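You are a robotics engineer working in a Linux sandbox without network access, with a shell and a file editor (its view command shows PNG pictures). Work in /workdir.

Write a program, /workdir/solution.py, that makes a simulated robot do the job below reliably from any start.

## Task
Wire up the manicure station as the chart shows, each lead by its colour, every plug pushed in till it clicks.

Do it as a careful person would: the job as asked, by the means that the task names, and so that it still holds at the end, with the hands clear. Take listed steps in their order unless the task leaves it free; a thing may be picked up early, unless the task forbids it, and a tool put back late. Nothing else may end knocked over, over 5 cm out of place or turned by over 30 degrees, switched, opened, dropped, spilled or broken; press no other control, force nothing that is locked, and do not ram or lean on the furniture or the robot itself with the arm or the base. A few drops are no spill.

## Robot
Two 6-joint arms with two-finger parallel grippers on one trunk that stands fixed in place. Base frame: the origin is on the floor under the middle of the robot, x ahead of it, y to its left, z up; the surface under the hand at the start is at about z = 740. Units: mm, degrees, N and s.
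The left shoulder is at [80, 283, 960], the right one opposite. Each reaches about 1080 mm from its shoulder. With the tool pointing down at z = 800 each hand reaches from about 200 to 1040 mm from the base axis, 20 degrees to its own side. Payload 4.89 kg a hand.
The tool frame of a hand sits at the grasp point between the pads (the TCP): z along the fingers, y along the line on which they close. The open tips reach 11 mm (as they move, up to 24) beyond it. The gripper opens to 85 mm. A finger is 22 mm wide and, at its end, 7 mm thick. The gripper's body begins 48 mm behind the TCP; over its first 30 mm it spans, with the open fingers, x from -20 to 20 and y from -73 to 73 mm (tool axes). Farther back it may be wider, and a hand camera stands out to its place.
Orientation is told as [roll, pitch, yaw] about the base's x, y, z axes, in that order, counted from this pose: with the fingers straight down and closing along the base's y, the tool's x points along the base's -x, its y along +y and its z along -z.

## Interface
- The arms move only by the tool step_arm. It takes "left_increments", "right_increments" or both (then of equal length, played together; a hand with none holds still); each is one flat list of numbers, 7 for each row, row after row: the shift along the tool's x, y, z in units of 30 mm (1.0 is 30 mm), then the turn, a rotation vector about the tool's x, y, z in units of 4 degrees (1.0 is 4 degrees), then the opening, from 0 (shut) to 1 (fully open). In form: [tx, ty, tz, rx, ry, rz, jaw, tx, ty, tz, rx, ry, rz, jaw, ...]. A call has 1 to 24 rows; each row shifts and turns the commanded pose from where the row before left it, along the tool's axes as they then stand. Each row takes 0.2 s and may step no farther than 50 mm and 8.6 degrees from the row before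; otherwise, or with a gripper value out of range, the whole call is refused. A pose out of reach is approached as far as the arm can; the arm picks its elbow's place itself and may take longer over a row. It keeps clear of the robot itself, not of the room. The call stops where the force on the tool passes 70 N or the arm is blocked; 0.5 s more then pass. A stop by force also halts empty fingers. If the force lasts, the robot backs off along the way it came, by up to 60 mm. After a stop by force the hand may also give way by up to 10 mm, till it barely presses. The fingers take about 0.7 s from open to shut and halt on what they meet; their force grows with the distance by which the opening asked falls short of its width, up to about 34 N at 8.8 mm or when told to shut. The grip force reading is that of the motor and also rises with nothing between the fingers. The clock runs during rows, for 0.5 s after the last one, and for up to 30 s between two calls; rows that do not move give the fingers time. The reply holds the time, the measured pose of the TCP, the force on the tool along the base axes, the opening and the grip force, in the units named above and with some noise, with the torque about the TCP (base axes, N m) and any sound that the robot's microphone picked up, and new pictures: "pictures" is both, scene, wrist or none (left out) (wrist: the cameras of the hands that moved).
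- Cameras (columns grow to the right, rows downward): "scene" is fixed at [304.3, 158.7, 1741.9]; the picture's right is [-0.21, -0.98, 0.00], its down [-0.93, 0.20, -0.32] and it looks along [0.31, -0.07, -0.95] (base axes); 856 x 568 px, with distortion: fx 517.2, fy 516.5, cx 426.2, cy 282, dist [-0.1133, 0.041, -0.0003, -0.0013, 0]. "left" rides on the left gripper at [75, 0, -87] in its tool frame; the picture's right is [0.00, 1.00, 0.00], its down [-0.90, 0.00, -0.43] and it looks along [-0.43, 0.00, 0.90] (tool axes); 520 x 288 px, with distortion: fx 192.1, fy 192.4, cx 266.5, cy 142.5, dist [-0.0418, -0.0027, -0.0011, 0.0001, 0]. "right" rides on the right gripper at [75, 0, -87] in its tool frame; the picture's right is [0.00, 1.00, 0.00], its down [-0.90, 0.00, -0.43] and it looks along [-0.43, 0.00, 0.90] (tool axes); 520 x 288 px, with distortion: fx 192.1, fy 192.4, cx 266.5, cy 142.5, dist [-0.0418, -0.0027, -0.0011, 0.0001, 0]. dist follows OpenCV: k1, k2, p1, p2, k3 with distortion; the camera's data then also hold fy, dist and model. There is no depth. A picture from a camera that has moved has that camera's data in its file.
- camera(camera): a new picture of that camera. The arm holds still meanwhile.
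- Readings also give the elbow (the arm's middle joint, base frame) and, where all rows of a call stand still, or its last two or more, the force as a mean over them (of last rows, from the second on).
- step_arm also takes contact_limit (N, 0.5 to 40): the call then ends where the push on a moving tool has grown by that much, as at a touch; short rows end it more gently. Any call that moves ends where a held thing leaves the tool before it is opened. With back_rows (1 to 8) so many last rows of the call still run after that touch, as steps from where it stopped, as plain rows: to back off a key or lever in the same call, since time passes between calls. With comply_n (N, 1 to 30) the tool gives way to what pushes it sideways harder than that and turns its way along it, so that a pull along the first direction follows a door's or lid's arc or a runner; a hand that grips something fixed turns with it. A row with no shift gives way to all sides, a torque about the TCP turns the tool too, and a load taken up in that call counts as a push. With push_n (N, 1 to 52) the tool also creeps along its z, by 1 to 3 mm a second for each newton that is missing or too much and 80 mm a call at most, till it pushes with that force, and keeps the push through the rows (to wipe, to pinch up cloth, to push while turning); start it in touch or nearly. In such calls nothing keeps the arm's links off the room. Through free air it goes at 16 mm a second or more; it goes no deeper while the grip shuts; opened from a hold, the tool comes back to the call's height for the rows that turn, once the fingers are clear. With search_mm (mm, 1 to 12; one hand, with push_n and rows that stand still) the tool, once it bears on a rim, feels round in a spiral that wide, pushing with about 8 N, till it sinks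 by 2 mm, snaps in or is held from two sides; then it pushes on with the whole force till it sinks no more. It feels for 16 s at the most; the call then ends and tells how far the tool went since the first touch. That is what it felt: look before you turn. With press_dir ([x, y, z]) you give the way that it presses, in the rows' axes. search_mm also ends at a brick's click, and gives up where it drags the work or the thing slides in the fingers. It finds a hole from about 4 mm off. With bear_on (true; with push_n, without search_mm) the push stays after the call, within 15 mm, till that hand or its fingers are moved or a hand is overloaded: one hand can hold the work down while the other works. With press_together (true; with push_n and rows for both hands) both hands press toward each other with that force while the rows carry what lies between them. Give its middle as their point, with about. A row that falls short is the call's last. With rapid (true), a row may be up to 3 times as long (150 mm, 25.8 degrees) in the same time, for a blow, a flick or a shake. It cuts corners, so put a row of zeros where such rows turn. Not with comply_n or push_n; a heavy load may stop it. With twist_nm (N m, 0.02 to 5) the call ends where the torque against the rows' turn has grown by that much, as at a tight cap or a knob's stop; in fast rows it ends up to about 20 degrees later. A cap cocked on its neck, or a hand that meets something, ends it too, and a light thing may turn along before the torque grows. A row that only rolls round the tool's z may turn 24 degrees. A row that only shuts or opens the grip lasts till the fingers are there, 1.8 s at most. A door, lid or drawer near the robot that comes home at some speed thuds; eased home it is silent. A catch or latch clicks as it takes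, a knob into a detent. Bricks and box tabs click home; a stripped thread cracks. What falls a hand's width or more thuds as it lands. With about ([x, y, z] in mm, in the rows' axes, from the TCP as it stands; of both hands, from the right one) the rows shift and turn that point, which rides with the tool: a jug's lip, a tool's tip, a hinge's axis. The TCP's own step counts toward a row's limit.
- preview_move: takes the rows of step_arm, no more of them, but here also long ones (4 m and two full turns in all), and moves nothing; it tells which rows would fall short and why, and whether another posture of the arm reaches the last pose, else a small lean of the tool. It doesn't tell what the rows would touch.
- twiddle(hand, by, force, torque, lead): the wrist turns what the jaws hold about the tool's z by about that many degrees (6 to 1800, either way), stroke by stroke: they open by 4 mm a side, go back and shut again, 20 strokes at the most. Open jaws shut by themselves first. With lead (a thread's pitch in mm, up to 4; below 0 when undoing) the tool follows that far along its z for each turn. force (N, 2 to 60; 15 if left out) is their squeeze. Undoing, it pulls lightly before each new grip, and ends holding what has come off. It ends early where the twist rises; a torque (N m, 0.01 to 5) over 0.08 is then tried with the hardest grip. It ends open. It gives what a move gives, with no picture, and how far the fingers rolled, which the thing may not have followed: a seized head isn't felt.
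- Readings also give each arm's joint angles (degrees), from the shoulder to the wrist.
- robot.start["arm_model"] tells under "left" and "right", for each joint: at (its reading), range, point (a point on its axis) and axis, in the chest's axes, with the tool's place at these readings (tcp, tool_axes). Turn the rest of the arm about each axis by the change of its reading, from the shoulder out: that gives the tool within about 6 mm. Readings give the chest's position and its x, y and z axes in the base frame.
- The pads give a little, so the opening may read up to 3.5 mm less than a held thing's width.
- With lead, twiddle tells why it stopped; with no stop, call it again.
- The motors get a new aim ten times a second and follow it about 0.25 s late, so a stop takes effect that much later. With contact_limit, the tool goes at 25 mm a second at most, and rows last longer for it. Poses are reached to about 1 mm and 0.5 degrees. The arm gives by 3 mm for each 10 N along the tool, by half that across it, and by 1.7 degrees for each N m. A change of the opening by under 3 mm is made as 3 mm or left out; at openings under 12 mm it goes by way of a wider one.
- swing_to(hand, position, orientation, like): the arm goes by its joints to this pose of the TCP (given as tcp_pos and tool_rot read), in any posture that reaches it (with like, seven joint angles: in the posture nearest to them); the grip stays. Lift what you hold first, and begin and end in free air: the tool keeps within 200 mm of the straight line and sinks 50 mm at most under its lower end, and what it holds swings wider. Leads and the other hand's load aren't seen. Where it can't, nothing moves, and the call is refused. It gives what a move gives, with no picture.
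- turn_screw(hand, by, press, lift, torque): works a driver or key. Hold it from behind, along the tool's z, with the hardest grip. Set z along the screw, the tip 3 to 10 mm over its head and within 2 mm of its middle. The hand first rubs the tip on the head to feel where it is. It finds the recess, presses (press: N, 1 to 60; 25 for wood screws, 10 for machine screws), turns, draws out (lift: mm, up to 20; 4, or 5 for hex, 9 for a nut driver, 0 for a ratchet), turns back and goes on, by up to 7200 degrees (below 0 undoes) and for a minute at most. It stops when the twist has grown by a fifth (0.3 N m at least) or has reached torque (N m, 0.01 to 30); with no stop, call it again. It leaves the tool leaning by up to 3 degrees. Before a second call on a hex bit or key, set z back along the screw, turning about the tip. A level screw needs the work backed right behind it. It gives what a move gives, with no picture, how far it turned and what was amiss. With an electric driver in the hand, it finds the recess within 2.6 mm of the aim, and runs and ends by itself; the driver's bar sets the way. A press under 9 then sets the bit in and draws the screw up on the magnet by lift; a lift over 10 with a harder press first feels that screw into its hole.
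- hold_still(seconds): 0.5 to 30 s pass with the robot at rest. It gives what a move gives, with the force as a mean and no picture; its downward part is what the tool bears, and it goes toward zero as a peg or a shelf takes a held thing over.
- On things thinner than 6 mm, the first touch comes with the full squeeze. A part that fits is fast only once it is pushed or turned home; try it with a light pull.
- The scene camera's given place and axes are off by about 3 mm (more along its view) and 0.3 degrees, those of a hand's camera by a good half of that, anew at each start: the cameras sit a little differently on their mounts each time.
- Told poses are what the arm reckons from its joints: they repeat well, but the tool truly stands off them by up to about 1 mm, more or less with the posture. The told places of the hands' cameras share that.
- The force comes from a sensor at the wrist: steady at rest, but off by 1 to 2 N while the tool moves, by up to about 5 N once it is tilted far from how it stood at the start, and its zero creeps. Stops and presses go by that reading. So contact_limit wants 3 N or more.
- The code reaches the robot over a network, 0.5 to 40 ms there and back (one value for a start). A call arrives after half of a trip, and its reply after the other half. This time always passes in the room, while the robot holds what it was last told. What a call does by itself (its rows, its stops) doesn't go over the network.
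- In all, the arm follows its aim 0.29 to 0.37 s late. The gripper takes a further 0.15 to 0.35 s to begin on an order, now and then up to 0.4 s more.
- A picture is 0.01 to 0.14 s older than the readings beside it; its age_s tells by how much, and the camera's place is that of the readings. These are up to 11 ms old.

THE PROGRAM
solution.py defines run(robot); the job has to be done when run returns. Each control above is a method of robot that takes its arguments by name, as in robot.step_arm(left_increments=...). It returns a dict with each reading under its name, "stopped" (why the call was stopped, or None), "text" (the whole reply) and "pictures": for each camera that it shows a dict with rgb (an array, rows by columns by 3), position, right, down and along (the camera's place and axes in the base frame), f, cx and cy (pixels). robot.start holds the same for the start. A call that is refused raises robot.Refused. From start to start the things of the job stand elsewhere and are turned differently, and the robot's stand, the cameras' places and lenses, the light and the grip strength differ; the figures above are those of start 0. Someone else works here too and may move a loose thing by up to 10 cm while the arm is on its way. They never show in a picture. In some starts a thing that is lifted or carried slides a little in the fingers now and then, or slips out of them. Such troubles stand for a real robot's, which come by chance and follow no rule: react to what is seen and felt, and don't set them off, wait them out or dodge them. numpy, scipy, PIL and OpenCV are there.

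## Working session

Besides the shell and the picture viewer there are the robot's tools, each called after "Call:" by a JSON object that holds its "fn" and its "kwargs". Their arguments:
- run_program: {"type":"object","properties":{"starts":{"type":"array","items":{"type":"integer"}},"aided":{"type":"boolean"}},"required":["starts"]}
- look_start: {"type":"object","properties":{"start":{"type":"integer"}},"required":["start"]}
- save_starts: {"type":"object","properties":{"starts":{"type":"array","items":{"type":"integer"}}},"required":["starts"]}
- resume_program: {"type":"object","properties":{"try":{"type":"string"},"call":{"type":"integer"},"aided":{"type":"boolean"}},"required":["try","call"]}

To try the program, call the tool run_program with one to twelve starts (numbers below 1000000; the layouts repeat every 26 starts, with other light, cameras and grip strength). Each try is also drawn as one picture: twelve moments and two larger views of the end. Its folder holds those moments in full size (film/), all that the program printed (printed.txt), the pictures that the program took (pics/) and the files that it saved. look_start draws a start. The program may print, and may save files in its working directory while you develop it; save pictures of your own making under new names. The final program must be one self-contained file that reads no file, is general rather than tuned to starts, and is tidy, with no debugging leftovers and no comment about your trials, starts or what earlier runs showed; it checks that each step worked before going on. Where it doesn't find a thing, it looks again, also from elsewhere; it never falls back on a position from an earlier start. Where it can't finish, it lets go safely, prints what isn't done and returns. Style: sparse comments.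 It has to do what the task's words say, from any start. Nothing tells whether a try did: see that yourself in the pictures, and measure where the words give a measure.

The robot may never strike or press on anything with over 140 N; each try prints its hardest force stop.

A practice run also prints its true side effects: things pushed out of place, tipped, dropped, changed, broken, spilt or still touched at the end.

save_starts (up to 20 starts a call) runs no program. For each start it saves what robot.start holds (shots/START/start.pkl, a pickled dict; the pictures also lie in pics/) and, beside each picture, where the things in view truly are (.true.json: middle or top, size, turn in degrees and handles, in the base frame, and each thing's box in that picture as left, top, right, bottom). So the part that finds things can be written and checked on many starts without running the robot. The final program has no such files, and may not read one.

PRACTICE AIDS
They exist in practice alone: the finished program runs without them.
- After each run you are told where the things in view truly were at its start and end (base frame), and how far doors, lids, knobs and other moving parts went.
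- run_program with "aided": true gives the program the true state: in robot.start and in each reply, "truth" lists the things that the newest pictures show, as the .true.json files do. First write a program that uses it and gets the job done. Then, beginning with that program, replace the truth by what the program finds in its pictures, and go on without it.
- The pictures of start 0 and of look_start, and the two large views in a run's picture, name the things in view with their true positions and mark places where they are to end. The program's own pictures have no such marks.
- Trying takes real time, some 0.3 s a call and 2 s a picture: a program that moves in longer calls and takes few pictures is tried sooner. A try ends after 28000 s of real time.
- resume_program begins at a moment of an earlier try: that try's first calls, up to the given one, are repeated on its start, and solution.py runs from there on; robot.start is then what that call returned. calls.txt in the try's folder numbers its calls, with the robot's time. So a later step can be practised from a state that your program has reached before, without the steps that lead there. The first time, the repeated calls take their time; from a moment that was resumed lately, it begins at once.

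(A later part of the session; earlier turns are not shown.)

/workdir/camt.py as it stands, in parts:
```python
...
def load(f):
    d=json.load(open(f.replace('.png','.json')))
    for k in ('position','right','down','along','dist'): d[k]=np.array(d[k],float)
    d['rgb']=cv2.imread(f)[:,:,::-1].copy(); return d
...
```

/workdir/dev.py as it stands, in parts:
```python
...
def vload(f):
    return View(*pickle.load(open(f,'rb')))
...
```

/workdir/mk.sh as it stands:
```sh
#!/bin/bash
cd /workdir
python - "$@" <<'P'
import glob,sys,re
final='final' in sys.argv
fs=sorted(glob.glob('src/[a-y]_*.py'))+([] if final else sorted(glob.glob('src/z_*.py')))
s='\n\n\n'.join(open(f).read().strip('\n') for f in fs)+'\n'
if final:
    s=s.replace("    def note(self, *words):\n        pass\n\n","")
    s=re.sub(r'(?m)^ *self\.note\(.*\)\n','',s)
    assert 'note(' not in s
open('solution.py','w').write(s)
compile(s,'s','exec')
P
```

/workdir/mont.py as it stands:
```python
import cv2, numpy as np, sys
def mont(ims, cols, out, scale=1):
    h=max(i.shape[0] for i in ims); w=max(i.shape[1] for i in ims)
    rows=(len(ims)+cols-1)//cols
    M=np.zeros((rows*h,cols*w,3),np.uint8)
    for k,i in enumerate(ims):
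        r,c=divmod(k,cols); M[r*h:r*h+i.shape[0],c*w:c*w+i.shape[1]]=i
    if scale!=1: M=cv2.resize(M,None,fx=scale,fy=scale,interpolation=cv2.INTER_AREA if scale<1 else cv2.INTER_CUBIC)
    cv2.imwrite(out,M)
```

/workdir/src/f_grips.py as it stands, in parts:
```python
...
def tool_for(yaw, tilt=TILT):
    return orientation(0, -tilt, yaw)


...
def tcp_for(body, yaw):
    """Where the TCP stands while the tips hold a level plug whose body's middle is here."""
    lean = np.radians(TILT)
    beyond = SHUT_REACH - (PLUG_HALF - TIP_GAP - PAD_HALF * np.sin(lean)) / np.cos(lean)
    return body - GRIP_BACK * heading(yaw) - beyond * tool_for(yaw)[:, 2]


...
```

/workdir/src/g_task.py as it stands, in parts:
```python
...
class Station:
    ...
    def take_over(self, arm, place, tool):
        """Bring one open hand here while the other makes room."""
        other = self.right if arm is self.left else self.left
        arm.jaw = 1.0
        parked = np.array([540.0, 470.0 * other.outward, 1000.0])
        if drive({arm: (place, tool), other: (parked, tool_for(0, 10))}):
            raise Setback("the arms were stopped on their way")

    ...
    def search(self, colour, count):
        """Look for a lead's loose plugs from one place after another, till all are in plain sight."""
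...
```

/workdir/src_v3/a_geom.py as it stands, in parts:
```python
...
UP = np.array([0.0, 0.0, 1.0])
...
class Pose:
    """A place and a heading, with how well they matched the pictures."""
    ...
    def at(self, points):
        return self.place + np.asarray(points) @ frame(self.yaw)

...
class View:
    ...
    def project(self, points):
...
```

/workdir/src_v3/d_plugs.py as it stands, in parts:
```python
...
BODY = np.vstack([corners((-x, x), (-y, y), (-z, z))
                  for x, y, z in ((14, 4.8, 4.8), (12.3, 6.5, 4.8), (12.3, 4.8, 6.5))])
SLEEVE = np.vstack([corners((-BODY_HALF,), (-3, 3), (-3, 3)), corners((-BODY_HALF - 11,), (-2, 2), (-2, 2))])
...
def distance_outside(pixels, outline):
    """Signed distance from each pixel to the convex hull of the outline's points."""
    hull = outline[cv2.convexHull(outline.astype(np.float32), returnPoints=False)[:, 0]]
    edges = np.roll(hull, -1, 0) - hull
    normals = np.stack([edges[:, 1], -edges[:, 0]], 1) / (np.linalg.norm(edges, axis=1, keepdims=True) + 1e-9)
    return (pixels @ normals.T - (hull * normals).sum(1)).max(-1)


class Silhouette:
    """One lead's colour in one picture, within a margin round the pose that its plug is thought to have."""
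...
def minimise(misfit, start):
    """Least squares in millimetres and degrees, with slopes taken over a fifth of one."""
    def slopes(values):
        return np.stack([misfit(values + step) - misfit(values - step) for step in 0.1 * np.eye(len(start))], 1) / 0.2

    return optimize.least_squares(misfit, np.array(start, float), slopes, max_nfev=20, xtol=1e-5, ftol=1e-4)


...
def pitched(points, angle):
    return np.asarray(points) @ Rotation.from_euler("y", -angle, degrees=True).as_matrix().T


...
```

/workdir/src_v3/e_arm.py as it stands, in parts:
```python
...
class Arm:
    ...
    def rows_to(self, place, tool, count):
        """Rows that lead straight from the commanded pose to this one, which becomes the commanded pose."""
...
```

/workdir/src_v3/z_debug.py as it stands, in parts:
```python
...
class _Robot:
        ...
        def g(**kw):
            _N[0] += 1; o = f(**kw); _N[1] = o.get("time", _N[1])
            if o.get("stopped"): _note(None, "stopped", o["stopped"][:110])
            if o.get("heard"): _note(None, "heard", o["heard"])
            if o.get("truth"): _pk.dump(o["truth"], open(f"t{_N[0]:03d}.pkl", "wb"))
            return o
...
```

```bash
cd /workdir && cat > t22.py <<'E'
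from held import *
import pickle
rows=pickle.load(open('/tmp/heldrows.pkl','rb'))
tp=np.array([r['t']['tilt']-90 for r in rows],float); blue=np.array(['blue' in r['job'] for r in rows])
print('true pitch hist',np.unique(tp,return_counts=True),flush=True)
def fitv(v,shape,meant,kind):
    def mis(to_world,grow=0):
        o=np.minimum(*(distance_outside(shape.pixels,v.project(to_world(p))) for p in (BODY,SLEEVE)))
        return np.clip(0.5-(o-grow)/3,0,1)-shape.values
    if kind==0:
        f=lambda g: np.append(mis(lambda part: meant.at(pitched(part,g[2])+[g[0],g[3],g[1]])),g*[0.25,0.5,0.12,0.5]); n=4
    if kind==1:
        f=lambda g: np.append(mis(lambda part: meant.at(pitched(part,g[2])+[g[0],g[3],g[1]+14*np.sin(np.radians(np.hypot(g[2],1)))]),g[4]),g*[0.25,3,0.12,0.5,.3]); n=5
    if kind==2:
        f=lambda g: np.append(mis(lambda part: meant.at(pitched(part,g[2])+[g[0],g[3],g[1]]),g[4]),g*[0.25,3,0.12,0.5,.3]); n=5
    if kind==3:
        f=lambda g: np.append(mis(lambda part: meant.at(pitched(part,g[2])+[g[0],g[3],g[1]]),g[4]),g*[1,1,0.12,0.5,.3]); n=5
    return minimise(f,np.zeros(n)).x
XS=[[] for _ in range(4)]
for r in rows:
    v=vload(r['f']); meant=Pose(v.tcp-tcp_for(UP*0,0),0); shape=Silhouette(v,r['job'].split()[0],meant,10,held=True)
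    for k in range(4): XS[k].append(fitv(v,shape,meant,k))
for kind in range(4):
    X=np.array(XS[kind])
    for name,s in (('blue',blue),('short',~blue)):
        s=s&(abs(tp)<20); e=X[s,2]-tp[s]; lv=s&(abs(tp)<2)
        print(kind,name,'err mean %.1f sd %.1f'%(e.mean(),e.std()),'level range',np.percentile(X[lv,2],[0,2,50,98,100]),'mean',X[lv].mean(0))
    print('   big',[(int(t),round(float(x),1)) for t,x in zip(tp,X[:,2]) if abs(t)>4])
E
time timeout 500 python t22.py
```

```text
true pitch hist (array([-27., -26.,  -9.,  -7.,  -6.,  -5.,  -4.,  -3.,  -2.,  -1.,   0.,
         1.,   2.,   3.,   6.,  10.,  14.]), array([  1,   1,   2,   1,   1,   1,   6,   2,   2,   6, 375,   7,  12,
        12,   2,   7,   1]))
0 blue err mean -2.9 sd 2.2 level range [-8.6 -7.1 -3.   0.6  0.8] mean [ 2.9 -2.2 -3.2  0.1]
0 short err mean 0.1 sd 1.9 level range [-5.8 -3.7  0.1  4.   5.4] mean [ 2.8 -2.2  0.1  0.1]
   big [(-5, -3.7), (-7, -5.3), (-9, -7.5), (-9, -5.1), (10, 8.9), (10, 9.2), (10, 8.8), (10, 9.2), (10, 9.7), (10, 9.6), (6, 7.7), (10, 12.0), (6, 7.2), (14, 11.3), (-26, -10.0), (-27, -24.5), (-6, -5.2)]
1 blue err mean -1.9 sd 2.3 level range [-9.6 -7.2 -1.4  1.9  2.3] mean [-0.7 -0.  -1.9  0.1 -0.7]
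1 short err mean 0.7 sd 2.0 level range [-6.7 -2.5  0.6  5.   6.1] mean [-0.5 -0.   0.7  0.1 -0.6]
   big [(-5, -1.9), (-7, -4.1), (-9, -7.8), (-9, -3.3), (10, 6.8), (10, 6.7), (10, 6.3), (10, 5.9), (10, 8.6), (10, 7.9), (6, 6.8), (10, 10.2), (6, 5.7), (14, 8.5), (-26, -9.7), (-27, -24.9), (-6, -5.6)]
2 blue err mean -1.8 sd 2.6 level range [-9.3 -7.  -1.7  2.8  3.3] mean [ 0.  -0.  -1.9  0.1 -0.6]
2 short err mean 1.0 sd 2.3 level range [-6.6 -2.8  1.2  5.9  7.9] mean [ 0.  -0.   1.1  0.1 -0.5]
   big [(-5, -2.1), (-7, -4.2), (-9, -7.5), (-9, -3.1), (10, 8.7), (10, 8.7), (10, 8.2), (10, 8.4), (10, 10.2), (10, 9.8), (6, 8.7), (10, 12.1), (6, 8.1), (14, 11.2), (-26, -9.2), (-27, -24.8), (-6, -6.0)]
3 blue err mean -1.6 sd 2.5 level range [-9.1 -6.9 -1.7  2.6  3.4] mean [ 0.1 -0.1 -1.8  0.1 -0.6]
3 short err mean 1.1 sd 2.3 level range [-6.7 -2.8  1.2  5.6  7.7] mean [ 0.1 -0.1  1.2  0.1 -0.5]
   big [(-5, -1.8), (-7, -4.1), (-9, -7.5), (-9, -2.3), (10, 9.1), (10, 8.7), (10, 8.1), (10, 8.4), (10, 10.5), (10, 9.9), (6, 8.6), (10, 12.6), (6, 7.8), (14, 11.1), (-26, -9.3), (-27, -26.0), (-6, -5.9)]
real	1m47.358s
user	1m33.378s
sys	0m1.679s
```

```bash
cd /workdir && show(){ awk -v a=$2 -v b=$3 '{n=substr($1,2)+0; if(n>=a&&n<=b)print}' runs/$1/log.txt | cut -c1-120; echo; }
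show 030_start17 700 842 | grep -v "down\|shut\|inspect"; python - <<'E'
import re,glob,numpy as np
from collections import defaultdict
D=defaultdict(list)
for p in ['021*','024*','028*','029*','030*']:
  for d in sorted(glob.glob('/workdir/runs/'+p)):
    L=[l for l in open(d+'/log.txt') if '] gap ' in l][-10:]
    for l in L:
        w=l.split('] gap ')[1].split()
        try: D[' '.join(w[:-3])].append([float(x) for x in w[-3:]])
        except: pass
for k,v in D.items(): v=np.array(v); print(k,len(v),v.min(0),v.max(0))
E
```

```text
[703 t1039] push [-29.8  -0.2  -0.1] [-12.3  -1.3   1.8] 
[704 t1040] push [-29.6  -0.    0.1] [-27.3  -1.1   3.9] 
[705 t1041] push [-26.9  -0.1  -0.5] [-26.5  -0.9   2.8] 
[706 t1042] push [-18.4  -0.4   0.4] [-16.5   0.4   2.4] 
[707 t1044] push [-13.9  -0.4   1.6] [-13.8  -0.1   2.5] 
[708 t1045] push [-9.1 -0.3  2.3] [-10.8  -0.3   1.9] 
[709 t1046] push [-4.9 -0.3  2. ] [-9.6  0.8  1.8] 
[710 t1047] push [-1.5 -0.2  2.5] [-8.8  0.4  1.9] 
[711 t1048] push [ 0.9 -0.4  3.1] [-8.6 -0.2  1.6] 
[712 t1049] push [ 3.4 -0.2  3.3] [-8.   0.2  1.9] 
[713 t1050] push [5.3 0.  3.4] [-8.   0.5  1.9] 
[714 t1051] push [ 8.2 -0.1  4.2] [-6.5  0.5  1.1] 
[715 t1052] push [10.3 -0.2  3.8] [-8.4  0.5  1. ] 
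[716 t1053] push [10.5 -0.1  4.8] [-16.8  -0.    3.4] 
[717 t1054] push [10.7 -0.1  5.1] [-24.8  -1.3   5.5] 
[718 t1056] push [11.3 -0.3  6.3] [-31.5  -0.7   6.4] 
[719 t1057] push [11.5 -0.1  7.2] [-37.9  -0.3   7.8] 
[720 t1058] push [12.4 -0.2  8.7] [-43.9  -1.4   9.5] 
[725 t1066] push [-26.5  -1.   -0.6] [-0.8 -0.1 -0.6] 
[726 t1067] push [-16.5  -1.   -0.6] [-0.7  0.1 -0.6] 
[727 t1069] push [-8.1 -0.5 -0.2] [-1.1  0.2 -0.7] 
[728 t1070] push [-1.  -0.6  0.1] [-5.3  0.   1.3] 
[729 t1071] push [ 1.8 -0.8  0.6] [-4.7  0.6  1.2] 
[730 t1072] push [ 4.1 -0.9  1.2] [-5.4 -0.6  1.9] 
[731 t1073] push [ 5.1 -1.   1.1] [-10.7  -0.9   2.1] 
[732 t1074] push [ 6.3 -0.9  0.6] [-12.7  -0.2   0.9] 
[733 t1076] push [ 6.9 -1.   0.4] [-18.1  -0.3   0.9] 
[734 t1077] push [ 7.2 -1.   0.5] [-25.7  -1.9   2.6] 
[735 t1078] push [ 7.4 -1.1  0.5] [-34.   -0.5   4.5] 
[736 t1079] push [ 7.5 -1.   0.5] [-41.1  -2.3   4.1] 
[742 t1086] gap blue foot pedal SIGNAL 6.0 1.0 0.87
[743 t1088] gap blue foot pedal SIGNAL 6.2 1.0 0.87
[743 t1088] gap blue foot pedal SIGNAL 6.2 1.0 0.87
[748 t1097] push [-2.9 -0.7 -0.1] [-0.3  0.1 -0.6] 
[749 t1098] push [-0.5 -0.7 -0.5] [-0.4 -0.1 -0.6] 
[750 t1099] push [ 1.7 -0.5 -0.3] [-0.3 -0.1 -0.4] 
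[751 t1100] push [ 4.2 -1.  -0.7] [-2.2  0.2 -1.6] 
[752 t1101] push [ 6.6 -0.3 -1.2] [-2.   0.3 -1.5] 
[753 t1102] push [10.1 -0.3 -1.4] [-1.1  0.3 -1. ] 
[754 t1104] push [12.3 -1.3 -1.5] [-0.8  0.2 -0.2] 
[759 t1109] gap blue foot pedal SIGNAL -1.9 1.7 0.73
[759 t1109] SETBACK the blue plug does not click into the foot pedal
[762 t1113] gap blue foot pedal SIGNAL -1.9 1.6 0.78
[767 t1122] push [ 4.7 -0.8  0.6] [-0.6 -0.3 -0.2] 
[768 t1124] push [ 6.3 -0.5 -0.6] [-3.5 -0.1 -0.2] 
[769 t1125] push [ 8.5 -0.7 -1.4] [-4.1  0.7  0. ] 
[770 t1126] push [11.2 -0.2 -1. ] [-4.1  0.9 -0.4] 
[771 t1127] stopped stopped in row 2 (right hand): the held thing left the tool; the commanded pose is now the measured 
[771 t1127] push [15.1 -0.2 -0. ] [-0.7  0.5 -0.5] 
[776 t1133] gap blue foot pedal SIGNAL -0.1 -0.0 -3.14
[776 t1133] SETBACK the blue plug does not click into the foot pedal
[779 t1137] gap blue foot pedal SIGNAL -0.1 0.0 -2.84
[781 t1140] loose blue [<854.2,-300.7 -2.8 s0.82>]
[781 t1140] job <854.2,-300.7 -2.8 s0.82> blue foot pedal SIGNAL
[784 t1144] close blue <837.8,-295.5 -7.6 s0.93>
[785 t1145] close blue <841.7,-298.0 -6.6 s0.93>
[786 t1147] draw blue [ 788.5 -290.3  764.6] -4 [ 704.5 -290.3  764.6] -2 15
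[798 t1167] loose blue [<746.2,-313.9 -30.8 s0.82>]
[798 t1167] job <746.2,-313.9 -30.8 s0.82> blue foot pedal SIGNAL
[801 t1172] close blue <745.8,-314.1 -33.4 s0.95>
[813 t1188] push [-26.8   0.5  -0.1] [-2.6  0.6  0.4] 
[814 t1190] push [-22.9   0.7  -0.6] [-19.6   0.3   2.3] 
[815 t1191] push [-16.9   1.1   0.1] [-14.9   0.    2.3] 
[816 t1192] push [-12.1   1.    0. ] [-11.9   0.3   1.6] 
[817 t1193] push [-7.4  0.7  1.5] [-10.2   1.3   1.4] 
[818 t1194] push [-3.5  0.9  1. ] [-8.9 -0.1  1.2] 
[819 t1195] push [-0.3  0.8  1.8] [-8.3  0.3  1. ] 
[820 t1196] push [2.  1.1 1.8] [-8.2  0.4  1.1] 
[821 t1197] push [4.8 0.9 1.7] [-8.2  0.2  1. ] 
[822 t1198] push [5.4 0.9 1.7] [-12.4   0.    1.9] 
[823 t1200] push [5.6 0.9 1.8] [-21.    0.6   3. ] 
[824 t1201] push [6.  1.  2.3] [-28.4  -0.9   4. ] 
[825 t1202] push [6.2 1.  2.5] [-32.3   0.3   3.8] 
[826 t1203] push [6.3 0.9 3.1] [-43.2  -0.5   5.6] 
[833 t1212] gap blue foot pedal SIGNAL 0.7 1.2 0.85
[838 t1221] push [ 3.3 -0.8 -0. ] [-1.3  0.  -0.3] 
[839 t1222] push [ 5.4 -0.6 -0. ] [-2.9  0.4 -0.9] 
[840 t1223] push [ 7.6 -0.2 -0.5] [-4.5  0.2 -1. ] 
[841 t1224] push [ 9.7 -0.2 -0.5] [-4.3  0.6 -0.9] 
[842 t1225] push [12.7 -0.4 -0.6] [-4.   0.7 -1. ] 
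Traceback (most recent call last):
  File "<stdin>", line 11, in <module>
ValueError: zero-size array to reduction operation minimum which has no identity
```

```bash
cd /workdir && show(){ awk -v a=$2 -v b=$3 '{n=substr($1,2)+0; if(n>=a&&n<=b)print}' runs/$1/log.txt | cut -c1-140; echo; }
show 030_start24 600 627;  show 030_start24 715 730; show 030_start24 744 756; show 030_start24 780 808;  show 030_start24 903 925; ls runs/030_start24 | grep -v pkl; head -c 1500 runs/030_start24/calls.txt
```

```text
[600 t1035] inspect drill unit <900.5,-210.6 -0.1 s0.51>
[600 t1035] gap blue drill unit PEDAL 3.5 0.5 0.94
[600 t1035] gap red drill unit POWER 7.3 3.6 0.56
[601 t1037] lane purple 346 444 658
[601 t1037] lane yellow 178 288 482
[601 t1037] lane red -282 16 209
[601 t1037] lane blue -433 -328 124
[601 t1037] lane green -242 7 49
[603 t1040] loose red [<774.9,92.2 67.1 s0.78>]
[605 t1046] loose red [<774.5,91.5 71.5 s0.84>, <884.0,-189.3 79.2 s0.72>]
[607 t1051] relay red [ 762.3 -115.5  764.6] -81
[611 t1058] down 15 [0.3 0.  0.2] [ 0.1 -0.8  0.5]
[612 t1060] shut 3.2
[623 t1084] SETBACK the right arm does not reach its aim
[624 t1087] lane purple 346 442 663
[624 t1087] lane yellow 178 288 515
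[624 t1087] lane red -135 -19 355
[624 t1087] lane blue -434 -328 152
[624 t1087] lane green -242 7 30
[627 t1093] loose red [<630.3,-35.5 -88.8 s0.96>, <755.2,-13.7 -81.3 s0.81>]

[715 t1260] loose red [<647.5,158.2 -167.2 s0.89>, <713.5,251.5 152.6 s0.85>]
[715 t1260] job <713.5,251.5 152.6 s0.85> red drill unit POWER
[717 t1266] inspect drill unit <900.9,-210.7 -0.4 s0.86>
[719 t1271] close red <713.7,251.2 152.2 s0.91>
[722 t1275] SETBACK the right arm does not reach its aim
[723 t1279] lane purple 346 444 654
[723 t1279] lane yellow 178 288 508
[723 t1279] lane red 12 168 388
[723 t1279] lane blue -436 -328 161
[723 t1279] lane green -242 7 34
[729 t1289] rescue red 1363 [<647.9,158.3 -168.4 s0.89>, <714.1,251.9 152.4 s0.86>]
[730 t1291] draw red [641.4 157.1 764.6] -15 [797.3 189.2 764.6] -15 34

[746 t1320] loose red [<745.3,203.0 -172.9 s0.85>, <805.4,186.8 166.2 s0.77>]
[746 t1320] job <745.3,203.0 -172.9 s0.85> red drill unit POWER
[749 t1327] inspect drill unit <900.7,-210.9 -0.3 s0.90>
[752 t1332] SETBACK the right arm does not reach its aim
[753 t1334] lane purple 346 444 651
[753 t1334] lane yellow 178 288 486
[753 t1334] lane red 56 124 360
[753 t1334] lane blue -434 -327 143
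[753 t1334] lane green -242 7 41
[755 t1338] loose red [<744.9,202.9 -172.0 s0.85>, <804.9,186.8 166.2 s0.78>]
[755 t1338] job <744.9,202.9 -172.0 s0.85> red drill unit POWER

[781 t1389] loose red [<701.0,191.0 156.7 s0.86>, <745.8,204.8 170.5 s0.85>]
[781 t1389] job <745.8,204.8 170.5 s0.85> red drill unit POWER
[784 t1394] inspect drill unit <900.7,-210.9 -0.6 s0.86>
[785 t1397] close red <745.4,204.8 171.0 s0.93>
[791 t1405] SETBACK the right arm does not reach its aim
[792 t1409] lane purple 346 444 649
[792 t1409] lane yellow 178 288 489
[792 t1409] lane red 6 120 350
[792 t1409] lane blue -438 -328 250
[792 t1409] lane green -130 -28 95
[794 t1413] loose red [<701.1,190.9 156.9 s0.85>, <745.9,204.9 170.5 s0.85>]
[794 t1413] job <745.9,204.9 170.5 s0.85> red drill unit POWER
[797 t1419] inspect drill unit <900.6,-210.8 -0.6 s0.88>
[799 t1423] close red <745.3,204.9 171.0 s0.94>
[800 t1427] draw red [781.  200.5 764.6] -3 [696.7 106.9 764.6] -95 15
[806 t1433] SETBACK the right arm does not reach its aim
[807 t1437] lane purple 346 444 640
[807 t1437] lane yellow 178 288 468
[807 t1437] lane red 8 120 331
[807 t1437] lane blue -436 -328 147
[807 t1437] lane green -121 -29 59

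[905 t1612] rescue red 381 [<723.7,30.6 57.1 s0.83>, <864.2,-177.0 -7.5 s0.71>]
[906 t1616] relay red [723.4 -98.9 764.6] 45
[909 t1622] down 20 [-0.2 -0.1  2.7] [-1.7  0.6  4. ]
[910 t1624] shut 3.5
[920 t1646] SETBACK the left arm does not reach its aim
[921 t1650] lane purple 346 444 653
[921 t1650] lane yellow 178 288 494
[921 t1650] lane red -160 -32 310
[921 t1650] lane blue -434 -328 138
[921 t1650] lane green -242 7 42
[923 t1655] loose yellow [<787.8,369.5 -0.5 s0.84>, <790.8,285.8 5.9 s0.80>]
[923 t1655] job <790.8,285.8 5.9 s0.80> yellow power hub LIGHT

calls.txt
film
film.png
log.txt
pics
printed.txt
solution.py
1 1.9 s step_arm
2 3.6 s step_arm
3 5.4 s step_arm
4 15.1 s step_arm
5 16.4 s step_arm
6 18.3 s step_arm
7 19.8 s step_arm
8 21.3 s step_arm
9 22.2 s step_arm
10 23.1 s step_arm
11 24.0 s step_arm
12 25.1 s step_arm
13 26.4 s step_arm
14 28.3 s step_arm
15 29.8 s step_arm
16 31.1 s step_arm
17 32.0 s step_arm
18 32.9 s step_arm
19 33.8 s step_arm
20 34.6 s step_arm
21 35.8 s step_arm
22 37.0 s step_arm
23 38.3 s step_arm
24 42.1 s step_arm
25 44.3 s step_arm
26 46.4 s step_arm
27 47.9 s step_arm
28 50.2 s step_arm
29 51.1 s step_arm
30 52.0 s step_arm
31 52.9 s step_arm
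32 53.8 s step_arm
33 54.9 s step_arm
34 56.3 s step_arm
35 57.5 s step_arm
36 59.7 s step_arm
37 61.0 s step_arm
38 63.2 s step_arm
39 64.7 s step_arm
40 66.6 s step_arm
41 67.5 s step_arm
42 68.4 s step_arm
43 69.3 s step_arm
44 70.4 s step_arm
45 72.6 s step_arm
46 73.9 s step_arm
47 75.8 s step_arm
48 78.6 s step_arm
49 79.7 s step_arm
50 81.1 s step_arm
51 82.2 s step_arm
52 85.4 s step_arm
53 86.3 s step_arm
54 87.2 s step_arm
55 89.0 s step_arm
56 90.5 s step_arm
57 92.6 s step_arm
58 97.1 s step_arm
59 98.0 s step_arm
60 98.9 s step_arm
61 104.4 s step_arm
62 109.9 s step_arm
63 111.2 s step_arm
64 112.7 s step_arm
65 113.8 s step_arm
66 115.3 s step_arm
67 118.5 s step_arm
68 120.4 s step_arm
69 121.5 s step_arm
70 122.5 s step_arm
71 124.1 s step_arm
72 125.2 s step_arm
73 127.8 s step_arm
74 128.6 s step_arm
75 129.5 s step_arm
76 131.4 s step_arm
77 132.9 s step_arm
78 135.0 s step_arm
79 139.5 s s
```

```bash
cd /workdir && mv src/z_exp.py /tmp/z_exp_keep.py && cmp /tmp/z_exp_keep.py z_exp_mess.py; cat > src/z_exp.py <<'E'
import json
def _reach(self):
    print({k:[(round(j['range'][0]),round(j['range'][1])) for j in v['joints']] if isinstance(v,dict) and 'joints' in v else str(v)[:600] for k,v in self.robot.start["arm_model"].items()})
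    out=[]
    for arm in self.arms:
        s=arm.outward
        self.take_over(arm, np.array([720., 100.*s, 930]), tool_for(0,10))
        for x in (600,720,860):
            for y in (450,300,150,0,-100,-200,-300):
                for yaw in (-178,-135,-90,-60,0,60,90,135,178):
                    for tilt in (0,15):
                        if tilt==0 and abs(yaw)>90: continue
                        keep=arm.aim,arm.aim_tool
                        rows=arm.rows_to(np.array([x,y*s,850.]),tool_for(yaw,tilt),6)+arm.rows_to(np.array([x,y*s,765.]),tool_for(yaw,tilt),1)
                        arm.aim,arm.aim_tool=keep
                        try: r=self.robot.preview_move(**{arm.side+"_increments":[float(v) for row in rows for v in row]}); t=r['text']
                        except self.robot.Refused as e: t='REFUSED '+str(e)
                        out.append((arm.side,x,y*s,yaw,tilt,t))
    json.dump(out,open('reach.json','w'))
Station.work=_reach
E
./mk.sh; echo ok
```

```text
ok
```

Call:
{"fn": "run_program", "kwargs": {"starts": [24], "aided": true}}

```text
start 24: the program ran to its end; ended at 23 s after 591 calls; force stops 0; side effects: none; picture: runs/031_start24/film.png
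truly, at the start (base frame, mm): purple lead middle [650.0, 167.0, 743.0]; purple plug middle [757.0, 216.0, 746.0], turned -85.0 degrees; purple plug middle [764.0, 136.0, 746.0], turned -85.0 degrees; yellow lead middle [662.0, 385.0, 743.0]; yellow plug middle [780.0, 379.0, 746.0], turned -112.0 degrees; yellow plug middle [750.0, 305.0, 746.0], turned -112.0 degrees; green lead middle [717.0, -87.0, 743.0]; green plug middle [835.0, -82.0, 746.0], turned -107.0 degrees; green plug middle [811.0, -158.0, 746.0], turned -107.0 degrees; red lead middle [683.0, 44.0, 743.0]; red plug middle [791.0, 93.0, 746.0], turned -86.0 degrees; red plug middle [797.0, 13.0, 746.0], turned -86.0 degrees; blue lead middle [595.0, -272.0, 741.0]; blue plug middle [688.0, -184.0, 746.0], turned -65.0 degrees; blue plug middle [722.0, -257.0, 746.0], turned -65.0 degrees
truly, at the end (base frame, mm): purple lead middle [650.0, 167.0, 743.0]; purple plug middle [757.0, 216.0, 746.0], turned -85.0 degrees; purple plug middle [764.0, 136.0, 746.0], turned -85.0 degrees; yellow lead middle [662.0, 385.0, 743.0]; yellow plug middle [780.0, 379.0, 746.0], turned -112.0 degrees; yellow plug middle [750.0, 305.0, 746.0], turned -112.0 degrees; green lead middle [717.0, -87.0, 743.0]; green plug middle [835.0, -82.0, 746.0], turned -107.0 degrees; green plug middle [811.0, -158.0, 746.0], turned -107.0 degrees; red lead middle [683.0, 44.0, 743.0]; red plug middle [791.0, 93.0, 746.0], turned -86.0 degrees; red plug middle [797.0, 13.0, 746.0], turned -86.0 degrees; blue lead middle [595.0, -272.0, 741.0]; blue plug middle [688.0, -184.0, 746.0], turned -65.0 degrees; blue plug middle [722.0, -257.0, 746.0], turned -65.0 degrees
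{'left': "{'at': [6.9, 4.26, 0.0, 101.08, 105.34, 89.97, 6.9], 'range': [[-170.0, 170.0], [-95.0, 112.0], [0.0, 0.0], [2.0, 164.0], [-66.0, 273.0], [-170.0, 170.0], [-175.0, 175.0]], 'point': [[60.0, 420.0, 0.0], [43.4, 283.0, 0.0], [43.4, 283.0, 0.0], [90.5, 409.3, 423.8], [465.8, 363.8, 320.2], [450.5, 237.7, 320.2], [549.8, 225.7, 220.2]], 'axis': [[0.0, 0.0, -1.0], [0.1202, 0.9927, 0.0], [0.0, 0.0, 0.0], [0.1202, 0.9927, 0.0], [-0.1202, -0.9927, 0.0], [0.9927, -0.1202, 0.0], [0.0, 0.0005, 1.0]], 'slides': [False, False, False, False, False, False, False], 'tcp': [549.8, 225.6, 78.1], 'tool_axes': [[", 'right': "{'at': [16.25, 7.02, 0.0, 89.19, 96.29, 89.95, 16.27], 'range': [[-170.0, 170.0], [-95.0, 112.0], [0.0, 0.0], [2.0, 164.0], [-66.0, 273.0], [-170.0, 170.0], [-175.0, 175.0]], 'point': [[60.0, -420.0, 0.0], [21.4, -287.5, 0.0], [21.4, -287.5, 0.0], [107.9, -398.7, 421.8], [482.1, -289.7, 379.4], [446.5, -167.8, 379.4], [542.6, -139.7, 279.5]], 'axis': [[0.0, 0.0, 1.0], [-0.2798, 0.9601, 0.0], [0.0, 0.0, 0.0], [-0.2798, 0.9601, 0.0], [0.2798, -0.9601, 0.0], [-0.9601, -0.2798, -0.0014], [0.0011, 0.0012, -1.0]], 'slides': [False, False, False, False, False, False, False], 'tcp': [542.8, -139.5, 13"}
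Not done: the blue lead to PEDAL on the drill unit
Not done: the blue lead to SIGNAL on the foot pedal
Not done: the green lead to SHAKER on the power hub
Not done: the green lead to POWER on the polish shaker
Not done: the red lead to DRILL on the power hub
Not done: the red lead to POWER on the drill unit
Not done: the yellow lead to POWER on the ring light
Not done: the yellow lead to LIGHT on the power hub
Not done: the purple lead to POWER on the curing lamp
Not done: the purple lead to LAMP on the power hub
setbacks 0 draws 0 calls 591 sim 22.8 real 54
```

```bash
cd /workdir && python - <<'E'
import json,re
from collections import Counter
R=json.load(open('runs/031_start24/reach.json'))
C=Counter(re.sub(r'-?\d+(\.\d+)?','#',t[:260]) for *_,t in R)
for k,v in C.most_common(14): print(v,k.replace('\n',' | '))
E
```

```text
420 every row is in reach
19 left hand would fall short: row #, # (row #: joint # at its end (# is at the shoulder); short by # mm and # degrees; no clear posture reaches the last pose from here; it does with the tool turned by [#, #, #] degrees about the base axes)
18 left hand would fall short: row #, #, # (row #: joint # at its end (# is at the shoulder); short by # mm and # degrees; no clear posture reaches the last pose from here)
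18 right hand would fall short: row #, # (row #: joint # at its end (# is at the shoulder); short by # mm and # degrees; no clear posture reaches the last pose from here; it does with the tool turned by [#, #, #] degrees about the base axes)
18 right hand would fall short: row #, #, # (row #: joint # at its end (# is at the shoulder); short by # mm and # degrees; no clear posture reaches the last pose from here)
17 left hand would fall short: row #, #, #, # (row #: joint # at its end (# is at the shoulder); short by # mm and # degrees; no clear posture reaches the last pose from here)
17 right hand would fall short: row #, #, #, # (row #: joint # at its end (# is at the shoulder); short by # mm and # degrees; no clear posture reaches the last pose from here)
11 right hand would fall short: row #, # (row #: joint # at its end (# is at the shoulder); short by # mm and # degrees; another posture of the arm reaches the last pose)
10 left hand would fall short: row #, # (row #: joint # at its end (# is at the shoulder); short by # mm and # degrees; another posture of the arm reaches the last pose)
8 right hand would fall short: row #, #, # (row #: joint # at its end (# is at the shoulder); short by # mm and # degrees; no clear posture reaches the last pose from here; it does with the tool turned by [#, #, #] degrees about the base axes)
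7 left hand would fall short: row #, #, # (row #: joint # at its end (# is at the shoulder); short by # mm and # degrees; no clear posture reaches the last pose from here; it does with the tool turned by [#, #, #] degrees about the base axes)
3 left hand would fall short: row # (row #: joint # at its end (# is at the shoulder); short by # mm and # degrees; another posture of the arm reaches the last pose)
3 left hand would fall short: row #, # (row #: joint # at its end (# is at the shoulder); short by # mm and # degrees; no clear posture reaches the last pose from here)
3 right hand would fall short: row # (row #: joint # at its end (# is at the shoulder); short by # mm and # degrees; another posture of the arm reaches the last pose)
```

```bash
cd /workdir && python - <<'E'
import json,re
R=json.load(open('runs/031_start24/reach.json'))
for side in ('right',):
  for x in (600,720,860):
    print(side,'x',x)
    for y in sorted({r[2] for r in R if r[0]==side}):
        o=[]
        for s,xx,yy,yaw,tilt,t in R:
            if (s,xx,yy)==(side,x,y):
                m=re.search(r'joint (\d) at its end.*short by (\d+) mm and (\d+)',t)
                if 'every row' not in t: o.append(f"{yaw}/{tilt}:"+(f"j{m[1]}({m[2]},{m[3]})" if m else t[40:100]))
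        print('  y',y,' '.join(o))
E
```

```text
right x 600
  y -450 178/15:ow 6: joint 6 at its end (1 is at the shoulder); short by 35
  y -300 -178/15:7: joint 6 at its end (1 is at the shoulder); short by 53.0  178/15:ow 6: joint 6 at its end (1 is at the shoulder); short by 6.
  y -150 -178/15:ow 6: joint 6 at its end (1 is at the shoulder); short by 13
  y 0 -178/15:ow 6: joint 6 at its end (1 is at the shoulder); short by 27
  y 100 -178/15: (row 5: joint 6 at its end (1 is at the shoulder); short by
  y 200 -178/15: (row 5: joint 6 at its end (1 is at the shoulder); short by
  y 300 -178/15: (row 5: joint 6 at its end (1 is at the shoulder); short by -135/15: (row 5: joint 3 at its end (1 is at the shoulder); short by -90/15:ow 6: joint 3 at its end (1 is at the shoulder); short by 48 -60/15:ow 6: joint 3 at its end (1 is at the shoulder); short by 12 178/15:ow 6: joint 3 at its end (1 is at the shoulder); short by 27
right x 720
  y -450 178/15:ow 6: joint 6 at its end (1 is at the shoulder); short by 30
  y -300 -178/15:7: joint 6 at its end (1 is at the shoulder); short by 53.0  178/15:ow 6: joint 6 at its end (1 is at the shoulder); short by 5.
  y -150 -178/15:ow 6: joint 6 at its end (1 is at the shoulder); short by 7.
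  y 0 -178/15:ow 6: joint 6 at its end (1 is at the shoulder); short by 18
  y 100 -178/15:ow 6: joint 6 at its end (1 is at the shoulder); short by 36
  y 200 -178/15: (row 5: joint 3 at its end (1 is at the shoulder); short by -135/15: (row 5: joint 3 at its end (1 is at the shoulder); short by -90/15:ow 6: joint 3 at its end (1 is at the shoulder); short by 36 -60/15:6: joint 3 at its end (1 is at the shoulder); short by 4.0 m 178/15:ow 6: joint 3 at its end (1 is at the shoulder); short by 37
  y 300 -178/15:, 7 (row 4: joint 3 at its end (1 is at the shoulder); short -135/15:, 7 (row 4: joint 3 at its end (1 is at the shoulder); short -90/0: (row 5: joint 3 at its end (1 is at the shoulder); short by -90/15: (row 5: joint 3 at its end (1 is at the shoulder); short by -60/0: (row 5: joint 3 at its end (1 is at the shoulder); short by -60/15: (row 5: joint 3 at its end (1 is at the shoulder); short by 0/0: (row 5: joint 3 at its end (1 is at the shoulder); short by 0/15:ow 6: joint 3 at its end (1 is at the shoulder); short by 22 60/0: (row 5: joint 3 at its end (1 is at the shoulder); short by 90/0: (row 5: joint 3 at its end (1 is at the shoulder); short by 90/15:ow 6: joint 3 at its end (1 is at the shoulder); short by 15 135/15:ow 6: joint 3 at its end (1 is at the shoulder); short by 61 178/15: (row 5: joint 3 at its end (1 is at the shoulder); short by
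right x 860
  y -450 178/15:ow 6: joint 6 at its end (1 is at the shoulder); short by 28
  y -300 -178/15:7: joint 6 at its end (1 is at the shoulder); short by 53.0  178/15:ow 6: joint 6 at its end (1 is at the shoulder); short by 5.
  y -150 -178/15:ow 6: joint 6 at its end (1 is at the shoulder); short by 10
  y 0 -178/15: (row 5: joint 3 at its end (1 is at the shoulder); short by -135/15: (row 5: joint 3 at its end (1 is at the shoulder); short by -90/15:ow 6: joint 3 at its end (1 is at the shoulder); short by 14 135/15:6: joint 3 at its end (1 is at the shoulder); short by 6.0 m 178/15:ow 6: joint 3 at its end (1 is at the shoulder); short by 33
  y 100 -178/15:, 7 (row 4: joint 3 at its end (1 is at the shoulder); short -135/15:, 7 (row 4: joint 3 at its end (1 is at the shoulder); short -90/0:ow 6: joint 3 at its end (1 is at the shoulder); short by 41 -90/15: (row 5: joint 3 at its end (1 is at the shoulder); short by -60/0:ow 6: joint 3 at its end (1 is at the shoulder); short by 40 -60/15:ow 6: joint 3 at its end (1 is at the shoulder); short by 38 0/0:ow 6: joint 3 at its end (1 is at the shoulder); short by 37 60/0:ow 6: joint 3 at its end (1 is at the shoulder); short by 37 90/0:ow 6: joint 3 at its end (1 is at the shoulder); short by 36 135/15:ow 6: joint 3 at its end (1 is at the shoulder); short by 40 178/15: (row 5: joint 3 at its end (1 is at the shoulder); short by
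  y 200 -178/15:, 7 (row 4: joint 3 at its end (1 is at the shoulder); short -135/15:, 7 (row 4: joint 3 at its end (1 is at the shoulder); short -90/0: (row 5: joint 3 at its end (1 is at the shoulder); short by -90/15:, 7 (row 4: joint 3 at its end (1 is at the shoulder); short -60/0: (row 5: joint 3 at its end (1 is at the shoulder); short by -60/15: (row 5: joint 3 at its end (1 is at the shoulder); short by 0/0: (row 5: joint 3 at its end (1 is at the shoulder); short by 0/15:ow 6: joint 3 at its end (1 is at the shoulder); short by 55 60/0: (row 5: joint 3 at its end (1 is at the shoulder); short by 60/15:ow 6: joint 3 at its end (1 is at the shoulder); short by 42 90/0: (row 5: joint 3 at its end (1 is at the shoulder); short by 90/15:ow 6: joint 3 at its end (1 is at the shoulder); short by 58 135/15: (row 5: joint 3 at its end (1 is at the shoulder); short by 178/15:, 7 (row 4: joint 3 at its end (1 is at the shoulder); short
  y 300 -178/15:, 6, 7 (row 3: joint 3 at its end (1 is at the shoulder); sh -135/15:, 6, 7 (row 3: joint 3 at its end (1 is at the shoulder); sh -90/0:, 7 (row 4: joint 3 at its end (1 is at the shoulder); short -90/15:, 7 (row 4: joint 3 at its end (1 is at the shoulder); short -60/0:, 7 (row 4: joint 3 at its end (1 is at the shoulder); short -60/15:, 7 (row 4: joint 3 at its end (1 is at the shoulder); short 0/0:, 7 (row 4: joint 3 at its end (1 is at the shoulder); short 0/15: (row 5: joint 3 at its end (1 is at the shoulder); short by 60/0:, 7 (row 4: joint 3 at its end (1 is at the shoulder); short 60/15: (row 5: joint 3 at its end (1 is at the shoulder); short by 90/0:, 7 (row 4: joint 3 at its end (1 is at the shoulder); short 90/15: (row 5: joint 3 at its end (1 is at the shoulder); short by 135/15:, 7 (row 4: joint 3 at its end (1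 is at the shoulder); short 178/15:, 7 (row 4: joint 3 at its end (1 is at the shoulder); short
```

```bash
cd /workdir && rm src/z_exp.py && python - <<'E'
from dev import *
R=json.load(open('runs/031_start24/reach.json'))
for W in (200,240,280):
  ok=[];bad=[]
  for s,x,y,yaw,tilt,t in R:
    if abs(yaw)>140: continue
    d=np.linalg.norm(np.array([x,y,850.])-W*tool_for(yaw,tilt)[:,2]-[60,420*(1 if s=='left' else -1),960])
    (ok if 'every row' in t else bad).append(round(d))
  print(W,'ok top',sorted(ok)[-10:],'bad low',sorted(bad)[:10])
from collections import defaultdict
D=defaultdict(list)
for p in ['021*','024*','028*','029*','030*']:
  for d in sorted(glob.glob('/workdir/runs/'+p)):
    L=[l for l in open(d+'/log.txt') if '] gap ' in l][-10:]
    for l in L:
        w=l.split('] gap ')[1].split()
        try: v=[float(x) for x in w[-3:]]
        except ValueError: continue
        D[' '.join(w[:-3])].append(v)
for k,v in D.items(): v=np.array(v); print(k,len(v),np.sort(v[:,0])[:3],v.max(0)[0],v[:,2].min())
E
```

```text
200 ok top [912, 912, 912, 912, 915, 915, 930, 930, 931, 931] bad low [923, 923, 924, 924, 925, 925, 932, 932, 943, 943]
240 ok top [915, 915, 915, 915, 918, 918, 924, 924, 930, 930] bad low [930, 930, 932, 932, 934, 934, 940, 940, 942, 942]
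280 ok top [921, 921, 924, 924, 925, 925, 926, 926, 931, 931] bad low [938, 938, 939, 939, 941, 941, 943, 943, 945, 945]
purple curing lamp POWER 11 [0.8 1.1 1.5] 2.8 0.98
yellow ring light POWER 11 [-0.8 -0.8 -0.8] 0.7 0.87
green power hub SHAKER 11 [1.5 1.9 1.9] 3.2 0.98
red power hub DRILL 11 [0.9 1.2 1.3] 2.6 0.99
yellow power hub LIGHT 11 [1.4 1.5 1.5] 2.8 0.94
purple power hub LAMP 11 [0.6 0.6 0.9] 2.0 0.97
green polish shaker POWER 11 [-0.5 -0.4 -0.3] 1.2 0.89
blue drill unit PEDAL 11 [1.3 2.2 2.2] 3.4 0.93
red drill unit POWER 11 [-0.2  0.  -0. ] 1.5 0.97
blue foot pedal SIGNAL 11 [-3.7  0.2  0.3] 1.0 0.85
```

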